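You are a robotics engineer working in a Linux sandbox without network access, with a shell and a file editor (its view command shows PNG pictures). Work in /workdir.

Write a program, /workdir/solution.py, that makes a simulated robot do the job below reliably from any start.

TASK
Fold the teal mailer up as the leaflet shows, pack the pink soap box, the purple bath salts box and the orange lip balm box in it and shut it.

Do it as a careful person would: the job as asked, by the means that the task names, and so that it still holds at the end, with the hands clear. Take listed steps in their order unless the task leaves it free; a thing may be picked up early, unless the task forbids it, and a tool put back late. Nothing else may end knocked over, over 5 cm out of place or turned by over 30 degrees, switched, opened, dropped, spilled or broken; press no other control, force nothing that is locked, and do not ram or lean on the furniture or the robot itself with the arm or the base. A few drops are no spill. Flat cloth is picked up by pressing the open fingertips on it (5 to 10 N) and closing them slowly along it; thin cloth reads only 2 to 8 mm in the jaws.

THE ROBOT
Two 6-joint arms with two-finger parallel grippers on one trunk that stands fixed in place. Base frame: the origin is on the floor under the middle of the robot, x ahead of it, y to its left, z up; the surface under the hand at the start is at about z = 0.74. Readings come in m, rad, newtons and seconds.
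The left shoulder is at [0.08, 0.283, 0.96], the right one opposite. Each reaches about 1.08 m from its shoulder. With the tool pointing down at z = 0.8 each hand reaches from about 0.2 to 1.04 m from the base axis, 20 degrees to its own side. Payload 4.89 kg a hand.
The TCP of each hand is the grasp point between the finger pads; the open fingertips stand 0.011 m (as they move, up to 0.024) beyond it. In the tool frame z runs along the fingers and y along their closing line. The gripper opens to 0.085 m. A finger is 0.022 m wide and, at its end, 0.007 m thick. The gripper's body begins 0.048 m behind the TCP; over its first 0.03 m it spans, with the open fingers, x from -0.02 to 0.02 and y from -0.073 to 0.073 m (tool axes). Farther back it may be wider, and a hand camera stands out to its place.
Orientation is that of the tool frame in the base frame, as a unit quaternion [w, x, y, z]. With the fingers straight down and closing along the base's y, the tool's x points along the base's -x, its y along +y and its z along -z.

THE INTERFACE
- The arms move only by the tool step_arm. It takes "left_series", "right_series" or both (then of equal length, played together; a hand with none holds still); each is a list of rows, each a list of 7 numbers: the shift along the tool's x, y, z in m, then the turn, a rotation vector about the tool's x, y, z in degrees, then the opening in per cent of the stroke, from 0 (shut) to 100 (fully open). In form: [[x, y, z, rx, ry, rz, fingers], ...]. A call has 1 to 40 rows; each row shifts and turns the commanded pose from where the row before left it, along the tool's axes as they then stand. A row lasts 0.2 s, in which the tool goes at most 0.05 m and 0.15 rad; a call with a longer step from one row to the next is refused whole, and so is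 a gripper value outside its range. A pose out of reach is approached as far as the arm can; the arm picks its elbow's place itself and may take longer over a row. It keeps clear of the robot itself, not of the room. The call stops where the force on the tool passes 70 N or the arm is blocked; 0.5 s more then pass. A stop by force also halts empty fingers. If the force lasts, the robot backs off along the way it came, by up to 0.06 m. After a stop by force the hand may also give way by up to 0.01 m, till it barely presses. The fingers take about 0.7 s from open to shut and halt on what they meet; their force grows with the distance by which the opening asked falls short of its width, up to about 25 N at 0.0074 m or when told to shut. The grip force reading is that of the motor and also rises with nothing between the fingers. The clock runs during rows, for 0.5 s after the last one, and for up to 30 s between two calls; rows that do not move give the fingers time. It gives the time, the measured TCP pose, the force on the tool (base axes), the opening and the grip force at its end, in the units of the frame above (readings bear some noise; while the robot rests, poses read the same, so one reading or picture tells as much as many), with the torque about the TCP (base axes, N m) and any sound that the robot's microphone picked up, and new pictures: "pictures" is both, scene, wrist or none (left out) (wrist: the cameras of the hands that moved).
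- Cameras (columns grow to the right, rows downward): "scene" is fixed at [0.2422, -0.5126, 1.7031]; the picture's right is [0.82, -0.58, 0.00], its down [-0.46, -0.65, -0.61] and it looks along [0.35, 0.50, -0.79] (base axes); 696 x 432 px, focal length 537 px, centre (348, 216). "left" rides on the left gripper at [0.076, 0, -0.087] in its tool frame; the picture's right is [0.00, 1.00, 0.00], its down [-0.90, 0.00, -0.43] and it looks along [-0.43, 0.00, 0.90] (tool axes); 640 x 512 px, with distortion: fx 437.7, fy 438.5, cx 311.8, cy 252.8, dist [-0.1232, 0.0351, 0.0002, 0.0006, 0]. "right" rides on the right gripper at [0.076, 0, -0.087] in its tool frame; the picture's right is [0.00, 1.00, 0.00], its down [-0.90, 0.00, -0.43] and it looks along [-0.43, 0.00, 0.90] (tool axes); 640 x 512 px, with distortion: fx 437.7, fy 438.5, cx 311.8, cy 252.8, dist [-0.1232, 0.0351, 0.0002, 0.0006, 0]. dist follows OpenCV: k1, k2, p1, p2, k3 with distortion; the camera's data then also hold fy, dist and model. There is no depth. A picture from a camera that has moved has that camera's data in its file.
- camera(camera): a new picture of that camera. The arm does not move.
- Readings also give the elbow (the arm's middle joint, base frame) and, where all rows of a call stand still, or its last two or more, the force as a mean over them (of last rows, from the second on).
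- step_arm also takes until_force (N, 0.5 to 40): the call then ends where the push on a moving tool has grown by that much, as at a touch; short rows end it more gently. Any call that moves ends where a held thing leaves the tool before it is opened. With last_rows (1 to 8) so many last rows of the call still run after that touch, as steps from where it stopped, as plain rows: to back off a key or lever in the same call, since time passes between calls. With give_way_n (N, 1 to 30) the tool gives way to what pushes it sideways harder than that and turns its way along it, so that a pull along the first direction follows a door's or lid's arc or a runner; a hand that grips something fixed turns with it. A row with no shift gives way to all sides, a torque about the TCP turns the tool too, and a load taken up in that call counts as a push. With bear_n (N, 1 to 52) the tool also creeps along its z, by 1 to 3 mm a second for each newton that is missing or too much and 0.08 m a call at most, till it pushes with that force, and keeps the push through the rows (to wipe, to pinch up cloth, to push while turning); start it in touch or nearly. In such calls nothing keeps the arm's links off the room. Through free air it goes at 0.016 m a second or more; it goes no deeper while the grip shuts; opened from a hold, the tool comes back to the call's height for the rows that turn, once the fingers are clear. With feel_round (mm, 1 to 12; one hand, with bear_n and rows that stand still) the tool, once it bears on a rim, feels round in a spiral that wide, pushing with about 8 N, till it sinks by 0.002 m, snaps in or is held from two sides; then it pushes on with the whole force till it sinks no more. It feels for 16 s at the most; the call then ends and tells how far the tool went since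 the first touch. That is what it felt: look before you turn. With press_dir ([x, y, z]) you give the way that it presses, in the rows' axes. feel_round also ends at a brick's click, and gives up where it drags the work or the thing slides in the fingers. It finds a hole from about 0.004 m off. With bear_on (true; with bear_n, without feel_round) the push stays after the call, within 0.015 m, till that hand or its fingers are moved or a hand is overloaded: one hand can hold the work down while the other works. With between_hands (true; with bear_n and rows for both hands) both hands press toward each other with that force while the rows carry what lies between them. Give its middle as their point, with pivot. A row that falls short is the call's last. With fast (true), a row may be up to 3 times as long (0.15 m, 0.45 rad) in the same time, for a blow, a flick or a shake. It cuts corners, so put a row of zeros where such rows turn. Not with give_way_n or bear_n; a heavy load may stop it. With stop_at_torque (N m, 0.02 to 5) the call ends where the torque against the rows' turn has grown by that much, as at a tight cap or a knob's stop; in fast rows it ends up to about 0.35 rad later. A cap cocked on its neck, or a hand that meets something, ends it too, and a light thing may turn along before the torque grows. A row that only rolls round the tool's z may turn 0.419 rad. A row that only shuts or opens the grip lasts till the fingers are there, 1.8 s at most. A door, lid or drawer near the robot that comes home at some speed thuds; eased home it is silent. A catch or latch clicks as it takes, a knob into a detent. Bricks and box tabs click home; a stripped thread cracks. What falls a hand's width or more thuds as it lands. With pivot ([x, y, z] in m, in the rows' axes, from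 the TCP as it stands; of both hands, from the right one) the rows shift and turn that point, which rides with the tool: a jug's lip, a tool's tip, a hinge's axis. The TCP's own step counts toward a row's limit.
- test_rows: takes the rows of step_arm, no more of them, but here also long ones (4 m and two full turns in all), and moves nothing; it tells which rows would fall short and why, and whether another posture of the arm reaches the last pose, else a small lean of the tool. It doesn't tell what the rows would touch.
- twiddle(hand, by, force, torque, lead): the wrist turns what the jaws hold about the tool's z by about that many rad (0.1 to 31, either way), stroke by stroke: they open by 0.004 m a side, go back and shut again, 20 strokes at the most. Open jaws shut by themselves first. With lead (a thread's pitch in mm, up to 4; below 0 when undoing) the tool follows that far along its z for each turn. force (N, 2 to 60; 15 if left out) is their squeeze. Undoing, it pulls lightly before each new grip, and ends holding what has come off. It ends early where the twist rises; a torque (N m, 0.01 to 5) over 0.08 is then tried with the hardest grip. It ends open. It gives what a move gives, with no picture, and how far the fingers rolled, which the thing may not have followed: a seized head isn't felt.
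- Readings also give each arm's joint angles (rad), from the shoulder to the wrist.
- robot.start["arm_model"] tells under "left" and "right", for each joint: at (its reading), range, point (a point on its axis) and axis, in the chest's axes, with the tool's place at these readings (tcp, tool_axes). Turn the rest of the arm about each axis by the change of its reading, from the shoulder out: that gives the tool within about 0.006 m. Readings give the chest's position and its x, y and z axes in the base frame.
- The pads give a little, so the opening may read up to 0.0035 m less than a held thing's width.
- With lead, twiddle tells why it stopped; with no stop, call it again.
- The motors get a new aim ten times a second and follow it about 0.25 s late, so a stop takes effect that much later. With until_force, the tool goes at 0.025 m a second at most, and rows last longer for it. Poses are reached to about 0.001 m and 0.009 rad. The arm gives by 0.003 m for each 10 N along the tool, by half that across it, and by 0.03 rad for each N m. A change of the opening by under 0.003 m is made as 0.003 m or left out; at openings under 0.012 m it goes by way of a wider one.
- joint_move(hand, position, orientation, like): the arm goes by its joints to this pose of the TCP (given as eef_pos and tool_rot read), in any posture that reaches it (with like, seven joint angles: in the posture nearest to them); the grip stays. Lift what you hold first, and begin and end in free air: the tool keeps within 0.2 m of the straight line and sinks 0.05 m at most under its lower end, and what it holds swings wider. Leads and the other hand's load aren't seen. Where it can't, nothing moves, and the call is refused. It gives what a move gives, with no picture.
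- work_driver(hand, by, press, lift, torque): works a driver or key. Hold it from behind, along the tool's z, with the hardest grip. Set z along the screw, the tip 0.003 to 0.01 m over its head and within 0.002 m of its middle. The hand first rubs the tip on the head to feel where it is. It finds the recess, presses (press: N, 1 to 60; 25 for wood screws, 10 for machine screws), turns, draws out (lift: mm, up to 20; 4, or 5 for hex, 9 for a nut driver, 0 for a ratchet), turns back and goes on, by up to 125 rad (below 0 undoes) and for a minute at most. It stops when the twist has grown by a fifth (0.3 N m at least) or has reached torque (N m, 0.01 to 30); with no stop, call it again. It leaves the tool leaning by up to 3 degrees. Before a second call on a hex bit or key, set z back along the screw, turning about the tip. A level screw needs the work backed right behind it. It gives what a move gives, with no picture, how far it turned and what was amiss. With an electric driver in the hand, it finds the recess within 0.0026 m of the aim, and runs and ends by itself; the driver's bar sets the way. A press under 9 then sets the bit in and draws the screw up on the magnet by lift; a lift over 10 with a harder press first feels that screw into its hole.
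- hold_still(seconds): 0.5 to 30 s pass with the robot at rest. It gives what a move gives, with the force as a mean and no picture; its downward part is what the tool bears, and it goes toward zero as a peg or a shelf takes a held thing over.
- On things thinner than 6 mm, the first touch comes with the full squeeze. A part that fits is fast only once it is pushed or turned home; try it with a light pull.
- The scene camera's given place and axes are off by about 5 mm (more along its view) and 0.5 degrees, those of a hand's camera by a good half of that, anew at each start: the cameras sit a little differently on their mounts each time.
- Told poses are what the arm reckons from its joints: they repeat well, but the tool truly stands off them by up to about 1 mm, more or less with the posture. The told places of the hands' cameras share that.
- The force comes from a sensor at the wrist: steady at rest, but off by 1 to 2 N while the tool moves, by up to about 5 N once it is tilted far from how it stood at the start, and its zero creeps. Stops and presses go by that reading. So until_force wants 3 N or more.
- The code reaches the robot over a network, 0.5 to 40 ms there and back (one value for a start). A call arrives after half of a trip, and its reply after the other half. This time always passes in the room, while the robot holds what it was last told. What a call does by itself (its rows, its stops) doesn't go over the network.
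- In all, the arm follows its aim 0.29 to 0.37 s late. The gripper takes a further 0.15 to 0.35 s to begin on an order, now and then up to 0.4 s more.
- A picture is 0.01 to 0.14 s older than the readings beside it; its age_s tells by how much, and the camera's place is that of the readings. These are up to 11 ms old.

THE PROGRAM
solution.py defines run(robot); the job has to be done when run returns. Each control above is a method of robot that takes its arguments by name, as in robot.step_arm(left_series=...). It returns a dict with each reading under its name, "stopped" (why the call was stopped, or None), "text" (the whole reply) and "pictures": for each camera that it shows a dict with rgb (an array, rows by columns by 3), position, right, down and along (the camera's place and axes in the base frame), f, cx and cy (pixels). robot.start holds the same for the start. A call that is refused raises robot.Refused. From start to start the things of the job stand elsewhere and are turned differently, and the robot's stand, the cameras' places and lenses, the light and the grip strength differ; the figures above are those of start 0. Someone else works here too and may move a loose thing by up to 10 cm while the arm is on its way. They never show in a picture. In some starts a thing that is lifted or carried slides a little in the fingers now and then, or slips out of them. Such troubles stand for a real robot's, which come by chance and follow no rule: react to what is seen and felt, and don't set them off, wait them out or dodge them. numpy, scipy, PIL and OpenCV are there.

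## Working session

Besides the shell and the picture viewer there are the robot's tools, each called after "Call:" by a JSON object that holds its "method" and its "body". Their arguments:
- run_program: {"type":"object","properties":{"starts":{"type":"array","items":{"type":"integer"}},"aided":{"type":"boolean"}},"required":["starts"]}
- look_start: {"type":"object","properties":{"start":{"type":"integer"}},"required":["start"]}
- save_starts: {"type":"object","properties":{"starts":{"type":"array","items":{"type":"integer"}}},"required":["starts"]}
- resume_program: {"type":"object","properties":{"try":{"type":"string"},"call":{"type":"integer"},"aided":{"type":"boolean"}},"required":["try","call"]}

Start 0 reads:
time_s: 0.0
left_eef_pos: [0.5151, 0.3505, 1.0191]
left_tool_rot: [0.0, 0.0, 1.0, 0.0]
left_force: [0.0, 0.0, 0.0]
left_moment: [0.0, 0.0, 0.0]
left_width: 0.0851
left_grasp_force: 0.1
left_joint angles: [-0.145, -0.075, 0.0, 1.965, 1.888, 1.571, -0.145]
left_elbow: [0.029, 0.4081, 1.3839]
right_eef_pos: [0.553, -0.0926, 1.0671]
right_tool_rot: [0.001, 0.001, 1.0, -0.002]
right_force: [0.0, 0.0, 0.0]
right_moment: [0.0, 0.0, 0.0]
right_width: 0.0851
right_grasp_force: 0.1
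right_joint angles: [0.36, 0.215, 0.0, 1.525, 1.74, 1.574, 0.361]
right_elbow: [0.1421, -0.3821, 1.3753]
chest position: [0.0001, 0.0002, 0.9597]
chest axes: [[1.0, -0.0004, 0.0], [0.0004, 1.0, 0.0], [0.0, 0.0, 1.0]]
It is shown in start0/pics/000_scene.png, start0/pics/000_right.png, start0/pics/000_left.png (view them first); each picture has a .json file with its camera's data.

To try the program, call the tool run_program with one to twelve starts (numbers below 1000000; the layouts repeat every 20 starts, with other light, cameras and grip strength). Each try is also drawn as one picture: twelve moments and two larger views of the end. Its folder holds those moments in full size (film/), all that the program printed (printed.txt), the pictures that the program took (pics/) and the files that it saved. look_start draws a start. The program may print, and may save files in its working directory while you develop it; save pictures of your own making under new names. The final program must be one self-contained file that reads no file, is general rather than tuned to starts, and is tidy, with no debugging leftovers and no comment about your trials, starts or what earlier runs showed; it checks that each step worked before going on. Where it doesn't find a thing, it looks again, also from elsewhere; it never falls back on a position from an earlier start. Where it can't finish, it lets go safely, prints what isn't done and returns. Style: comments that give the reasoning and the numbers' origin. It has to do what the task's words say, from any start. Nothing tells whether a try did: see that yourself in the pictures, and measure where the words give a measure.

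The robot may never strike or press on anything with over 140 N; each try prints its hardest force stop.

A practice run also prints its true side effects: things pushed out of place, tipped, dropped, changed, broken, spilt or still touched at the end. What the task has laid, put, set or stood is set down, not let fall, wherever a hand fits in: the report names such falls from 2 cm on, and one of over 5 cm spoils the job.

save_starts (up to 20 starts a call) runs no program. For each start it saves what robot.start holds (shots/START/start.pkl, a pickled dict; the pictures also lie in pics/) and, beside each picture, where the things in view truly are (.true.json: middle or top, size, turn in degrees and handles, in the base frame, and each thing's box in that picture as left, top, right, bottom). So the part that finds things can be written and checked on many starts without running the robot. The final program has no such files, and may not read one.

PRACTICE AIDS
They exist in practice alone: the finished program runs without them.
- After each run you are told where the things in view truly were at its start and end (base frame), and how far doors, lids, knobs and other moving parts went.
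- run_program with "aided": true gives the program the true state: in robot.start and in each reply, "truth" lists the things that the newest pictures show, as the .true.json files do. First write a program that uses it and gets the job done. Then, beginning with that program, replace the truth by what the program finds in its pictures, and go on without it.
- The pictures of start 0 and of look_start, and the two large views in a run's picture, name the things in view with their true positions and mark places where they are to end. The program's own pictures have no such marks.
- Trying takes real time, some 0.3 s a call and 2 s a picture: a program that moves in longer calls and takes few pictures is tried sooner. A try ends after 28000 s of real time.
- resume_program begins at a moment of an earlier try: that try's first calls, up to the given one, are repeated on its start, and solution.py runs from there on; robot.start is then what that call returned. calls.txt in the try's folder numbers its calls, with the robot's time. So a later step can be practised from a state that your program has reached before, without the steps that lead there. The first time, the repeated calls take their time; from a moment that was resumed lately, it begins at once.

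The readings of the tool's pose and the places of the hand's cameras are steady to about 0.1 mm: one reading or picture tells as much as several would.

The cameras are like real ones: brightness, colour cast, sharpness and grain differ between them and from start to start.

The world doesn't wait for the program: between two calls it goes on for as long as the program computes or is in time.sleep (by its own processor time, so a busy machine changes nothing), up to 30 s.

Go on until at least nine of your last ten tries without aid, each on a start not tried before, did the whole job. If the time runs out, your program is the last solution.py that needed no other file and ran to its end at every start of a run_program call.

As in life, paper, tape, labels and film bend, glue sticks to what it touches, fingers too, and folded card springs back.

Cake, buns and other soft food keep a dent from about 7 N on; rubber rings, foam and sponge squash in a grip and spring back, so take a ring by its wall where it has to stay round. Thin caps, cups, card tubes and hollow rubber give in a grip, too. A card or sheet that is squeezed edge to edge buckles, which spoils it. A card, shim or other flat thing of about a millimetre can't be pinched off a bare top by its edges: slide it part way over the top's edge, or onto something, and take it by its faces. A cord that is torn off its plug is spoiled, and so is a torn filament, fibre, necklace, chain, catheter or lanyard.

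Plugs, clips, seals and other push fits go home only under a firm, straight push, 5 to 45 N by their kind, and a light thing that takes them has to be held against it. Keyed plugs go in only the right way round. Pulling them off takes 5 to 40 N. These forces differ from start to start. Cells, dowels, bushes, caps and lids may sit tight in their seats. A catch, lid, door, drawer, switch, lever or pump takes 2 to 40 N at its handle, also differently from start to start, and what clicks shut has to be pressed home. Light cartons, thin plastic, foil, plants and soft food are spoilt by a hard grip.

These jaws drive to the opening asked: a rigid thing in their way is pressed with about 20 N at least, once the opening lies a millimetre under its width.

```bash
cd /workdir; ls -laR . | head -50; nproc; free -g; python3 -c "import sys, cv2, numpy, scipy; print(sys.version, cv2.__version__, numpy.__version__, scipy.__version__)"; pip list 2>/dev/null
```

```text
.:
total 16
drwxr-xr-x  4 agent agent 4096 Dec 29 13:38 .
drwxr-xr-x 22 root  root  4096 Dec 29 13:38 ..
drwxr-xr-x  2 agent agent 4096 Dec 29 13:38 pics
drwxr-xr-x  3 agent agent 4096 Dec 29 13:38 start0

./pics:
total 8
drwxr-xr-x 2 agent agent 4096 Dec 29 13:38 .
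drwxr-xr-x 4 agent agent 4096 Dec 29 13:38 ..

./start0:
total 12
drwxr-xr-x 3 agent agent 4096 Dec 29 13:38 .
drwxr-xr-x 4 agent agent 4096 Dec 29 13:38 ..
drwxr-xr-x 2 agent agent 4096 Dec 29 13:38 pics

./start0/pics:
total 1204
drwxr-xr-x 2 agent agent   4096 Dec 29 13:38 .
drwxr-xr-x 3 agent agent   4096 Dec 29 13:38 ..
-rw-r--r-- 1 agent agent    274 Jan  1  1970 000_left.json
-rw-r--r-- 1 agent agent 376378 Jan  1  1970 000_left.png
-rw-r--r-- 1 agent agent    274 Jan  1  1970 000_right.json
-rw-r--r-- 1 agent agent 393625 Jan  1  1970 000_right.png
-rw-r--r-- 1 agent agent    198 Jan  1  1970 000_scene.json
-rw-r--r-- 1 agent agent 437983 Jan  1  1970 000_scene.png
2
               total        used        free      shared  buff/cache   available
Mem:               3           0           3           0           0           3
Swap:              0           0           0
3.13.15 (main, Aug  5 2026, 12:25:43) [GCC 15.3.0] 4.12.0 2.3.5 1.16.1
```

View /workdir/start0/pics/000_scene.png

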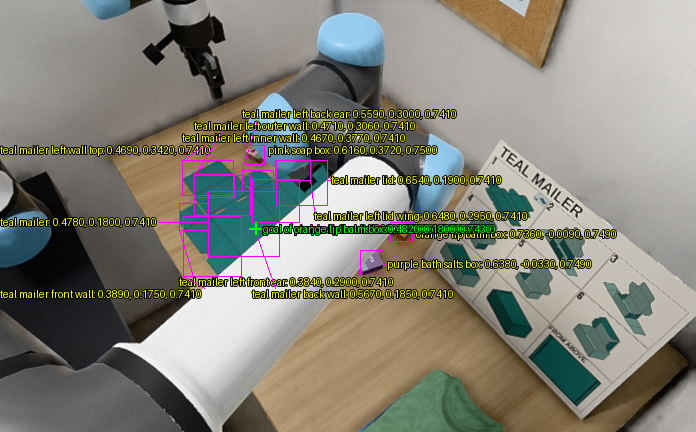

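View /workdir/start0/pics/000_right.png

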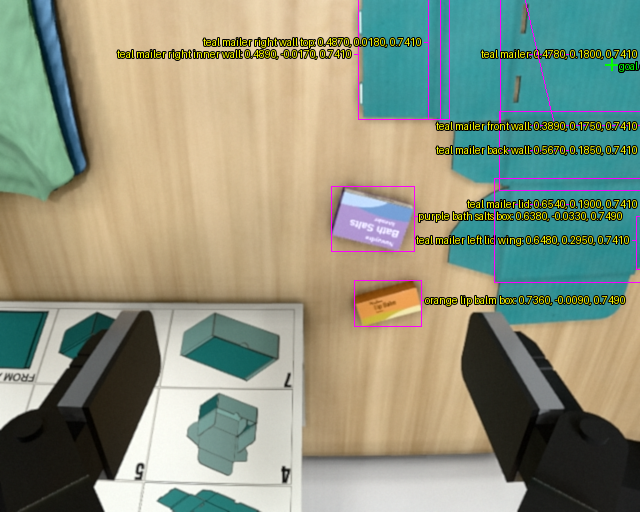

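View /workdir/start0/pics/000_left.png

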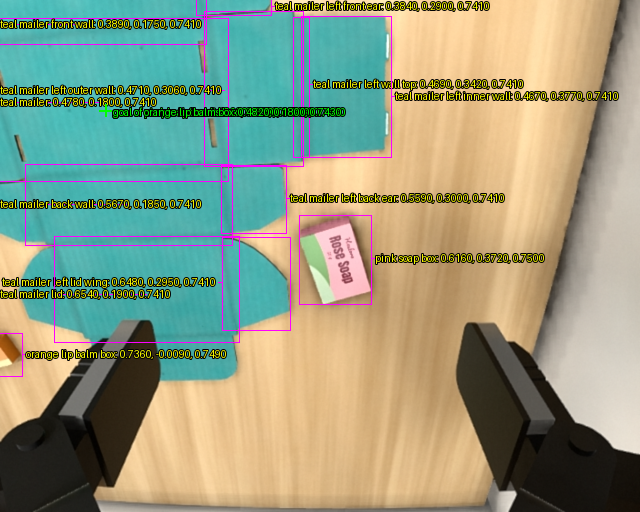

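Call:
{"method": "save_starts", "body": {"starts": [0,1,2,3,4,5,6,7,8,9,10,11,12,13,14,15,16,17,18,19]}}

```text
shots/0: start.pkl, pics/000_scene.true.json, pics/000_right.true.json, pics/000_left.true.json
shots/1: start.pkl, pics/000_scene.true.json, pics/000_right.true.json, pics/000_left.true.json
shots/2: start.pkl, pics/000_scene.true.json, pics/000_right.true.json, pics/000_left.true.json
shots/3: start.pkl, pics/000_scene.true.json, pics/000_right.true.json, pics/000_left.true.json
shots/4: start.pkl, pics/000_scene.true.json, pics/000_right.true.json, pics/000_left.true.json
shots/5: start.pkl, pics/000_scene.true.json, pics/000_right.true.json, pics/000_left.true.json
shots/6: start.pkl, pics/000_scene.true.json, pics/000_right.true.json, pics/000_left.true.json
shots/7: start.pkl, pics/000_scene.true.json, pics/000_right.true.json, pics/000_left.true.json
shots/8: start.pkl, pics/000_scene.true.json, pics/000_right.true.json, pics/000_left.true.json
shots/9: start.pkl, pics/000_scene.true.json, pics/000_right.true.json, pics/000_left.true.json
shots/10: start.pkl, pics/000_scene.true.json, pics/000_right.true.json, pics/000_left.true.json
shots/11: start.pkl, pics/000_scene.true.json, pics/000_right.true.json, pics/000_left.true.json
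shots/12: start.pkl, pics/000_scene.true.json, pics/000_right.true.json, pics/000_left.true.json
shots/13: start.pkl, pics/000_scene.true.json, pics/000_right.true.json, pics/000_left.true.json
shots/14: start.pkl, pics/000_scene.true.json, pics/000_right.true.json, pics/000_left.true.json
shots/15: start.pkl, pics/000_scene.true.json, pics/000_right.true.json, pics/000_left.true.json
shots/16: start.pkl, pics/000_scene.true.json, pics/000_right.true.json, pics/000_left.true.json
shots/17: start.pkl, pics/000_scene.true.json, pics/000_right.true.json, pics/000_left.true.json
shots/18: start.pkl, pics/000_scene.true.json, pics/000_right.true.json, pics/000_left.true.json
shots/19: start.pkl, pics/000_scene.true.json, pics/000_right.true.json, pics/000_left.true.json
```

```bash
cd /workdir; cat start0/pics/*.json; echo; ls -R shots | head -40; ls pics
```

```text
{"position": [0.439, 0.3516, 1.1061], "right": [0.0011, 1.0, -0.0021], "down": [0.9025, -0.0001, 0.4307], "along": [0.4307, -0.0023, -0.9026], "f": 437.7, "cx": 311.8, "cy": 252.8, "fy": 438.5, "dist": [-0.1232, 0.0351, 0.0002, 0.0006, 0], "model": "radial", "age_s": 0.018}{"position": [0.4763, -0.0926, 1.1524], "right": [0.0013, 1.0, -0.0061], "down": [0.9022, 0.0014, 0.4314], "along": [0.4314, -0.006, -0.9021], "f": 437.7, "cx": 311.8, "cy": 252.8, "fy": 438.5, "dist": [-0.1232, 0.0351, 0.0002, 0.0006, 0], "model": "radial", "age_s": 0.029}{"position": [0.2422, -0.5126, 1.7031], "right": [0.8164, -0.5775, 0.0], "down": [-0.458, -0.6475, -0.6091], "along": [0.3517, 0.4972, -0.7931], "f": 537.3, "cx": 348.0, "cy": 216.0, "age_s": 0.087}
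shots:
0
1
10
11
12
13
14
15
16
17
18
19
2
3
4
5
6
7
8
9

shots/0:
pics
start.pkl

shots/0/pics:
000_left.json
000_left.png
000_left.true.json
000_right.json
000_right.png
000_right.true.json
000_scene.json
000_scene.png
000_scene.true.json

shots/1:
pics
start.pkl
```

```bash
cd /workdir; for c in scene left right; do echo $c; cat shots/0/pics/000_$c.true.json; echo; done; python3 -c "
import pickle
d=pickle.load(open('shots/0/start.pkl','rb'))
for k,v in d.items():
    if k!='pictures': print(k, v)
for k,v in d['pictures'].items(): print(k, {a:(b if a!='rgb' else b.shape) for a,b in v.items()})
"
```

```text
scene
{"time_s": 0.0, "things": [{"name": "teal mailer", "centre": [0.478, 0.18, 0.741], "size": [0.186, 0.113, 0.003], "yaw": -87.0, "tilt": 0, "foot_top_z": [0.74, 0.743], "box": [208, 191, 279, 256]}, {"name": "pink soap box", "centre": [0.616, 0.372, 0.75], "size": [0.07, 0.046, 0.02], "yaw": 18.0, "tilt": 0, "foot_top_z": [0.74, 0.76], "box": [245, 145, 264, 164]}, {"name": "teal mailer inside", "top": [0.482, 0.18, 0.743], "size": [0.142, 0.086], "yaw": -87.0}, {"name": "purple bath salts box", "centre": [0.638, -0.033, 0.749], "size": [0.07, 0.046, 0.018], "yaw": -104.0, "tilt": 0, "foot_top_z": [0.74, 0.758], "box": [360, 250, 383, 275]}, {"name": "orange lip balm box", "centre": [0.736, -0.009, 0.749], "size": [0.066, 0.03, 0.018], "yaw": 108.0, "tilt": 0, "foot_top_z": [0.74, 0.758], "box": [390, 222, 412, 241]}, {"name": "teal mailer left wall top", "centre": [0.469, 0.342, 0.741], "moves": "turns", "axis": [1.0, 0.05, 0.0], "pivot": [0.469, 0.338, 0.741], "now": 0.0, "shut_open": [90.0, 0.0], "box": [194, 174, 234, 197]}, {"name": "teal mailer left inner wall", "centre": [0.467, 0.377, 0.741], "handles": [[0.466, 0.401, 0.741]], "moves": "turns", "axis":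 [1.0, 0.05, 0.0], "pivot": [0.469, 0.345, 0.741], "now": 0.0, "shut_open": [90.0, 0.0], "box": [182, 160, 233, 195]}, {"name": "teal mailer left outer wall", "centre": [0.471, 0.306, 0.741], "moves": "turns", "axis": [1.0, 0.05, 0.0], "pivot": [0.473, 0.273, 0.741], "now": -0.0, "shut_open": [90.0, 0.0], "box": [194, 175, 250, 215]}, {"name": "teal mailer left back ear", "centre": [0.559, 0.3, 0.741], "handles": [[0.554, 0.319, 0.741]], "moves": "turns", "axis": [1.0, 0.05, 0.0], "pivot": [0.563, 0.275, 0.741], "now": 0.0, "shut_open": [90.0, 0.0], "box": [242, 170, 273, 191]}, {"name": "teal mailer left lid wing", "centre": [0.648, 0.295, 0.741], "handles": [[0.658, 0.32, 0.741]], "moves": "turns", "axis": [1.0, 0.05, 0.0], "pivot": [0.648, 0.271, 0.741], "now": 0.0, "shut_open": [90.0, 0.0], "box": [275, 160, 310, 180]}, {"name": "teal mailer left front ear", "centre": [0.384, 0.29, 0.741], "handles": [[0.387, 0.31, 0.741]], "moves": "turns", "axis": [1.0, 0.05, 0.0], "pivot": [0.383, 0.265, 0.741], "now": -0.0, "shut_open": [90.0, 0.0], "box": [179, 203, 208, 230]}, {"name": "teal mailer back wall", "centre": [0.567, 0.185, 0.741], "moves": "turns", "axis": [0.05, -1.0, 0.0], "pivot": [0.534, 0.183, 0.741], "now": -0.0, "shut_open": [90.0, 0.0], "box": [252, 179, 299, 222]}, {"name": "teal mailer right inner wall", "centre": [0.489, -0.017, 0.741], "handles": [[0.49, -0.041, 0.741]], "moves": "turns", "axis": [-1.0, -0.05, 0.0], "pivot": [0.487, 0.015, 0.741], "now": 0.0, "shut_open": [90.0, 0.0]}, {"name": "teal mailer right wall top", "centre": [0.487, 0.018, 0.741], "moves": "turns", "axis": [-1.0, -0.05, 0.0], "pivot": [0.486, 0.022, 0.741], "now": 0.0, "shut_open": [90.0, 0.0]}, {"name": "teal mailer lid", "centre": [0.654, 0.19, 0.741], "moves": "turns", "axis":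 [0.05, -1.0, 0.0], "pivot": [0.599, 0.187, 0.741], "now": -0.0, "shut_open": [90.0, 0.0], "box": [276, 160, 327, 205]}, {"name": "teal mailer front wall", "centre": [0.389, 0.175, 0.741], "moves": "turns", "axis": [-0.05, 1.0, 0.0], "pivot": [0.421, 0.177, 0.741], "now": 0.0, "shut_open": [90.0, 0.0], "box": [183, 216, 241, 276]}]}
left
{"time_s": 0.0, "things": [{"name": "teal mailer", "centre": [0.478, 0.18, 0.741], "size": [0.186, 0.113, 0.003], "yaw": -87.0, "tilt": 0, "foot_top_z": [0.74, 0.743], "box": [-23, 18, 228, 181]}, {"name": "pink soap box", "centre": [0.616, 0.372, 0.75], "size": [0.07, 0.046, 0.02], "yaw": 18.0, "tilt": 0, "foot_top_z": [0.74, 0.76], "box": [299, 215, 371, 304]}, {"name": "teal mailer inside", "top": [0.482, 0.18, 0.743], "size": [0.142, 0.086], "yaw": -87.0}, {"name": "purple bath salts box", "centre": [0.638, -0.033, 0.749], "size": [0.07, 0.046, 0.018], "yaw": -104.0, "tilt": 0, "foot_top_z": [0.74, 0.758]}, {"name": "orange lip balm box", "centre": [0.736, -0.009, 0.749], "size": [0.066, 0.03, 0.018], "yaw": 108.0, "tilt": 0, "foot_top_z": [0.74, 0.758], "box": [-26, 333, 22, 376]}, {"name": "teal mailer left wall top", "centre": [0.469, 0.342, 0.741], "moves": "turns", "axis": [1.0, 0.05, 0.0], "pivot": [0.469, 0.338, 0.741], "now": 0.0, "shut_open": [90.0, 0.0], "box": [293, 17, 309, 157]}, {"name": "teal mailer left inner wall", "centre": [0.467, 0.377, 0.741], "handles": [[0.466, 0.401, 0.741]], "moves": "turns", "axis": [1.0, 0.05, 0.0], "pivot": [0.469, 0.345, 0.741], "now": 0.0, "shut_open": [90.0, 0.0], "box": [301, 16, 391, 157]}, {"name": "teal mailer left outer wall", "centre": [0.471, 0.306, 0.741], "moves": "turns", "axis": [1.0, 0.05, 0.0], "pivot": [0.473, 0.273, 0.741], "now": -0.0, "shut_open": [90.0, 0.0], "box": [204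, 11, 303, 166]}, {"name": "teal mailer left back ear", "centre": [0.559, 0.3, 0.741], "handles": [[0.554, 0.319, 0.741]], "moves": "turns", "axis": [1.0, 0.05, 0.0], "pivot": [0.563, 0.275, 0.741], "now": 0.0, "shut_open": [90.0, 0.0], "box": [221, 165, 286, 233]}, {"name": "teal mailer left lid wing", "centre": [0.648, 0.295, 0.741], "handles": [[0.658, 0.32, 0.741]], "moves": "turns", "axis": [1.0, 0.05, 0.0], "pivot": [0.648, 0.271, 0.741], "now": 0.0, "shut_open": [90.0, 0.0], "box": [222, 237, 290, 330]}, {"name": "teal mailer left front ear", "centre": [0.384, 0.29, 0.741], "handles": [[0.387, 0.31, 0.741]], "moves": "turns", "axis": [1.0, 0.05, 0.0], "pivot": [0.383, 0.265, 0.741], "now": -0.0, "shut_open": [90.0, 0.0], "box": [196, -25, 271, 15]}, {"name": "teal mailer back wall", "centre": [0.567, 0.185, 0.741], "moves": "turns", "axis": [0.05, -1.0, 0.0], "pivot": [0.534, 0.183, 0.741], "now": -0.0, "shut_open": [90.0, 0.0], "box": [25, 164, 232, 245]}, {"name": "teal mailer right inner wall", "centre": [0.489, -0.017, 0.741], "handles": [[0.49, -0.041, 0.741]], "moves": "turns", "axis": [-1.0, -0.05, 0.0], "pivot": [0.487, 0.015, 0.741], "now": 0.0, "shut_open": [90.0, 0.0]}, {"name": "teal mailer right wall top", "centre": [0.487, 0.018, 0.741], "moves": "turns", "axis": [-1.0, -0.05, 0.0], "pivot": [0.486, 0.022, 0.741], "now": 0.0, "shut_open": [90.0, 0.0]}, {"name": "teal mailer lid", "centre": [0.654, 0.19, 0.741], "moves": "turns", "axis": [0.05, -1.0, 0.0], "pivot": [0.599, 0.187, 0.741], "now": -0.0, "shut_open": [90.0, 0.0], "box": [54, 236, 239, 342]}, {"name": "teal mailer front wall", "centre": [0.389, 0.175, 0.741], "moves": "turns", "axis": [-0.05, 1.0, 0.0], "pivot": [0.421, 0.177, 0.741], "now": 0.0, "shut_open": [90.0, 0.0], "box": [-21, -24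, 206, 44]}]}
right
{"time_s": 0.0, "things": [{"name": "teal mailer", "centre": [0.478, 0.18, 0.741], "size": [0.186, 0.113, 0.003], "yaw": -87.0, "tilt": 0, "foot_top_z": [0.74, 0.743], "box": [500, -20, 649, 125]}, {"name": "pink soap box", "centre": [0.616, 0.372, 0.75], "size": [0.07, 0.046, 0.02], "yaw": 18.0, "tilt": 0, "foot_top_z": [0.74, 0.76]}, {"name": "teal mailer inside", "top": [0.482, 0.18, 0.743], "size": [0.142, 0.086], "yaw": -87.0}, {"name": "purple bath salts box", "centre": [0.638, -0.033, 0.749], "size": [0.07, 0.046, 0.018], "yaw": -104.0, "tilt": 0, "foot_top_z": [0.74, 0.758], "box": [331, 186, 414, 251]}, {"name": "orange lip balm box", "centre": [0.736, -0.009, 0.749], "size": [0.066, 0.03, 0.018], "yaw": 108.0, "tilt": 0, "foot_top_z": [0.74, 0.758], "box": [354, 280, 421, 326]}, {"name": "teal mailer left wall top", "centre": [0.469, 0.342, 0.741], "moves": "turns", "axis": [1.0, 0.05, 0.0], "pivot": [0.469, 0.338, 0.741], "now": 0.0, "shut_open": [90.0, 0.0]}, {"name": "teal mailer left inner wall", "centre": [0.467, 0.377, 0.741], "handles": [[0.466, 0.401, 0.741]], "moves": "turns", "axis": [1.0, 0.05, 0.0], "pivot": [0.469, 0.345, 0.741], "now": 0.0, "shut_open": [90.0, 0.0]}, {"name": "teal mailer left outer wall", "centre": [0.471, 0.306, 0.741], "moves": "turns", "axis": [1.0, 0.05, 0.0], "pivot": [0.473, 0.273, 0.741], "now": -0.0, "shut_open": [90.0, 0.0]}, {"name": "teal mailer left back ear", "centre": [0.559, 0.3, 0.741], "handles": [[0.554, 0.319, 0.741]], "moves": "turns", "axis": [1.0, 0.05, 0.0], "pivot": [0.563, 0.275, 0.741], "now": 0.0, "shut_open": [90.0, 0.0]}, {"name": "teal mailer left lid wing", "centre": [0.648, 0.295, 0.741], "handles": [[0.658, 0.32, 0.741]], "moves": "turns", "axis": [1.0, 0.05, 0.0], "pivot": [0.648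, 0.271, 0.741], "now": 0.0, "shut_open": [90.0, 0.0], "box": [636, 216, 652, 269]}, {"name": "teal mailer left front ear", "centre": [0.384, 0.29, 0.741], "handles": [[0.387, 0.31, 0.741]], "moves": "turns", "axis": [1.0, 0.05, 0.0], "pivot": [0.383, 0.265, 0.741], "now": -0.0, "shut_open": [90.0, 0.0]}, {"name": "teal mailer back wall", "centre": [0.567, 0.185, 0.741], "moves": "turns", "axis": [0.05, -1.0, 0.0], "pivot": [0.534, 0.183, 0.741], "now": -0.0, "shut_open": [90.0, 0.0], "box": [499, 111, 651, 190]}, {"name": "teal mailer right inner wall", "centre": [0.489, -0.017, 0.741], "handles": [[0.49, -0.041, 0.741]], "moves": "turns", "axis": [-1.0, -0.05, 0.0], "pivot": [0.487, 0.015, 0.741], "now": 0.0, "shut_open": [90.0, 0.0], "box": [358, -12, 440, 119]}, {"name": "teal mailer right wall top", "centre": [0.487, 0.018, 0.741], "moves": "turns", "axis": [-1.0, -0.05, 0.0], "pivot": [0.486, 0.022, 0.741], "now": 0.0, "shut_open": [90.0, 0.0], "box": [428, -12, 449, 119]}, {"name": "teal mailer lid", "centre": [0.654, 0.19, 0.741], "moves": "turns", "axis": [0.05, -1.0, 0.0], "pivot": [0.599, 0.187, 0.741], "now": -0.0, "shut_open": [90.0, 0.0], "box": [494, 178, 652, 282]}, {"name": "teal mailer front wall", "centre": [0.389, 0.175, 0.741], "moves": "turns", "axis": [-0.05, 1.0, 0.0], "pivot": [0.421, 0.177, 0.741], "now": 0.0, "shut_open": [90.0, 0.0], "box": [522, -19, 584, -12]}]}
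stopped None
text time_s: 0.0
left_eef_pos: [0.5151, 0.3505, 1.0191]
left_tool_rot: [0.0, 0.0, 1.0, 0.0]
left_force: [0.0, 0.0, 0.0]
left_moment: [0.0, 0.0, 0.0]
left_width: 0.0851
left_grasp_force: 0.1
left_joint angles: [-0.145, -0.075, 0.0, 1.965, 1.888, 1.571, -0.145]
left_elbow: [0.029, 0.4081, 1.3839]
right_eef_pos: [0.553, -0.0926, 1.0671]
right_tool_rot: [0.001, 0.001, 1.0, -0.002]
right_force: [0.0, 0.0, 0.0]
right_moment: [0.0, 0.0, 0.0]
right_width: 0.0851
right_grasp_force: 0.1
right_joint angles: [0.36, 0.215, 0.0, 1.525, 1.74, 1.574, 0.361]
right_elbow: [0.1421, -0.3821, 1.3753]
chest position: [0.0001, 0.0002, 0.9597]
chest axes: [[1.0, -0.0004, 0.0], [0.0004, 1.0, 0.0], [0.0, 0.0, 1.0]]
time_s 0.0
left_eef_pos [0.5151, 0.3505, 1.0191]
left_tool_rot [0.0, 0.0, 1.0, 0.0]
left_force [0.0, 0.0, 0.0]
left_moment [0.0, 0.0, 0.0]
left_width 0.0851
left_grasp_force 0.1
left_joint angles [-0.145, -0.075, 0.0, 1.965, 1.888, 1.571, -0.145]
left_elbow [0.029, 0.4081, 1.3839]
right_eef_pos [0.553, -0.0926, 1.0671]
right_tool_rot [0.001, 0.001, 1.0, -0.002]
right_force [0.0, 0.0, 0.0]
right_moment [0.0, 0.0, 0.0]
right_width 0.0851
right_grasp_force 0.1
right_joint angles [0.36, 0.215, 0.0, 1.525, 1.74, 1.574, 0.361]
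right_elbow [0.1421, -0.3821, 1.3753]
chest position [0.0001, 0.0002, 0.9597]
chest axes [[1.0, -0.0004, 0.0], [0.0004, 1.0, 0.0], [0.0, 0.0, 1.0]]
arm_model {'left': {'at': [-0.14416, -0.07575, 0.0, 1.96472, 1.88897, 1.5708, -0.14451], 'range': [[-2.96706, 2.96706], [-1.65806, 1.95477], [0.0, 0.0], [0.03491, 2.86234], [-1.15192, 4.76475], [-2.96706, 2.96706], [-3.05433, 3.05433]], 'point': [[0.06, 0.42, 0.0], [0.0798, 0.2834, 0.0], [0.0798, 0.2834, 0.0], [0.0292, 0.4085, 0.4238], [0.3977, 0.4619, 0.3012], [0.4159, 0.3363, 0.3012], [0.5149, 0.3506, 0.2012]], 'axis': [[0.0, 0.0, -1.0], [-0.1437, 0.9896, 0.0], [0.0, 0.0, 0.0], [-0.1437, 0.9896, 0.0], [0.1437, -0.9896, 0.0], [0.9896, 0.1437, 0.0001], [-0.0001, 0.0001, 1.0]], 'slides': [False, False, False, False, False, False, False], 'tcp': [0.5149, 0.3506, 0.0591], 'tool_axes': [[-1.0, 0.0004, -0.0001], [0.0004, 1.0, -0.0001], [0.0001, -0.0001, -1.0]]}, 'right': {'at': [0.35989, 0.2145, 0.0, 1.52594, 1.74009, 1.57481, 0.36059], 'range': [[-2.96706, 2.96706], [-1.65806, 1.95477], [0.0, 0.0], [0.03491, 2.86234], [-1.15192, 4.76475], [-2.96706, 2.96706], [-3.05433, 3.05433]], 'point': [[0.06, -0.42, 0.0], [0.0114, -0.2908, 0.0], [0.0114, -0.2908, 0.0], [0.1422, -0.3816, 0.4153], [0.5038, -0.2455, 0.349], [0.4591, -0.1267, 0.349], [0.5528, -0.0918, 0.249]], 'axis': [[0.0, 0.0, 1.0], [-0.3521, 0.9359, 0.0], [0.0, 0.0, 0.0], [-0.3521, 0.9359, 0.0], [0.3521, -0.9359, 0.0], [-0.9359, -0.3521, 0.0004], [0.001, -0.0039, -1.0]], 'slides': [False, False, False, False, False, False, False], 'tcp': [0.553, -0.0924, 0.107], 'tool_axes': [[-1.0, 0.0007, -0.001], [0.0007, 1.0, -0.0039], [0.001, -0.0039, -1.0]]}}
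scene {'position': array([ 0.2422, -0.5126,  1.7031]), 'right': array([ 0.8164, -0.5775,  0.    ]), 'down': array([-0.458 , -0.6475, -0.6091]), 'along': array([ 0.3517,  0.4972, -0.7931]), 'f': 537.3, 'cx': 348.0, 'cy': 216.0, 'age_s': 0.087, 'rgb': (432, 696, 3)}
right {'position': array([ 0.4763, -0.0926,  1.1524]), 'right': array([ 0.0013,  1.    , -0.0061]), 'down': array([0.9022, 0.0014, 0.4314]), 'along': array([ 0.4314, -0.006 , -0.9021]), 'f': 437.7, 'cx': 311.8, 'cy': 252.8, 'fy': 438.5, 'dist': array([-0.1232,  0.0351,  0.0002,  0.0006,  0.    ]), 'model': 'radial', 'age_s': 0.029, 'rgb': (512, 640, 3)}
left {'position': array([0.439 , 0.3516, 1.1061]), 'right': array([ 0.0011,  1.    , -0.0021]), 'down': array([ 9.025e-01, -1.000e-04,  4.307e-01]), 'along': array([ 0.4307, -0.0023, -0.9026]), 'f': 437.7, 'cx': 311.8, 'cy': 252.8, 'fy': 438.5, 'dist': array([-0.1232,  0.0351,  0.0002,  0.0006,  0.    ]), 'model': 'radial', 'age_s': 0.018, 'rgb': (512, 640, 3)}
```

```bash
cd /workdir; mkdir -p view; python3 -c "
import cv2, numpy as np
ims=[cv2.imread(f'shots/{i}/pics/000_scene.png') for i in range(20)]
for i,im in enumerate(ims): cv2.putText(im,str(i),(10,30),0,1,(0,0,255),2)
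for k in range(2):
    sub=ims[k*10:k*10+10]+[np.zeros_like(ims[0])]*2
    g=np.vstack([np.hstack(sub[r*3:r*3+3]) for r in range(4)])
    cv2.imwrite(f'view/scenes{k}.png',g)
"
```

```text
(no output)
```

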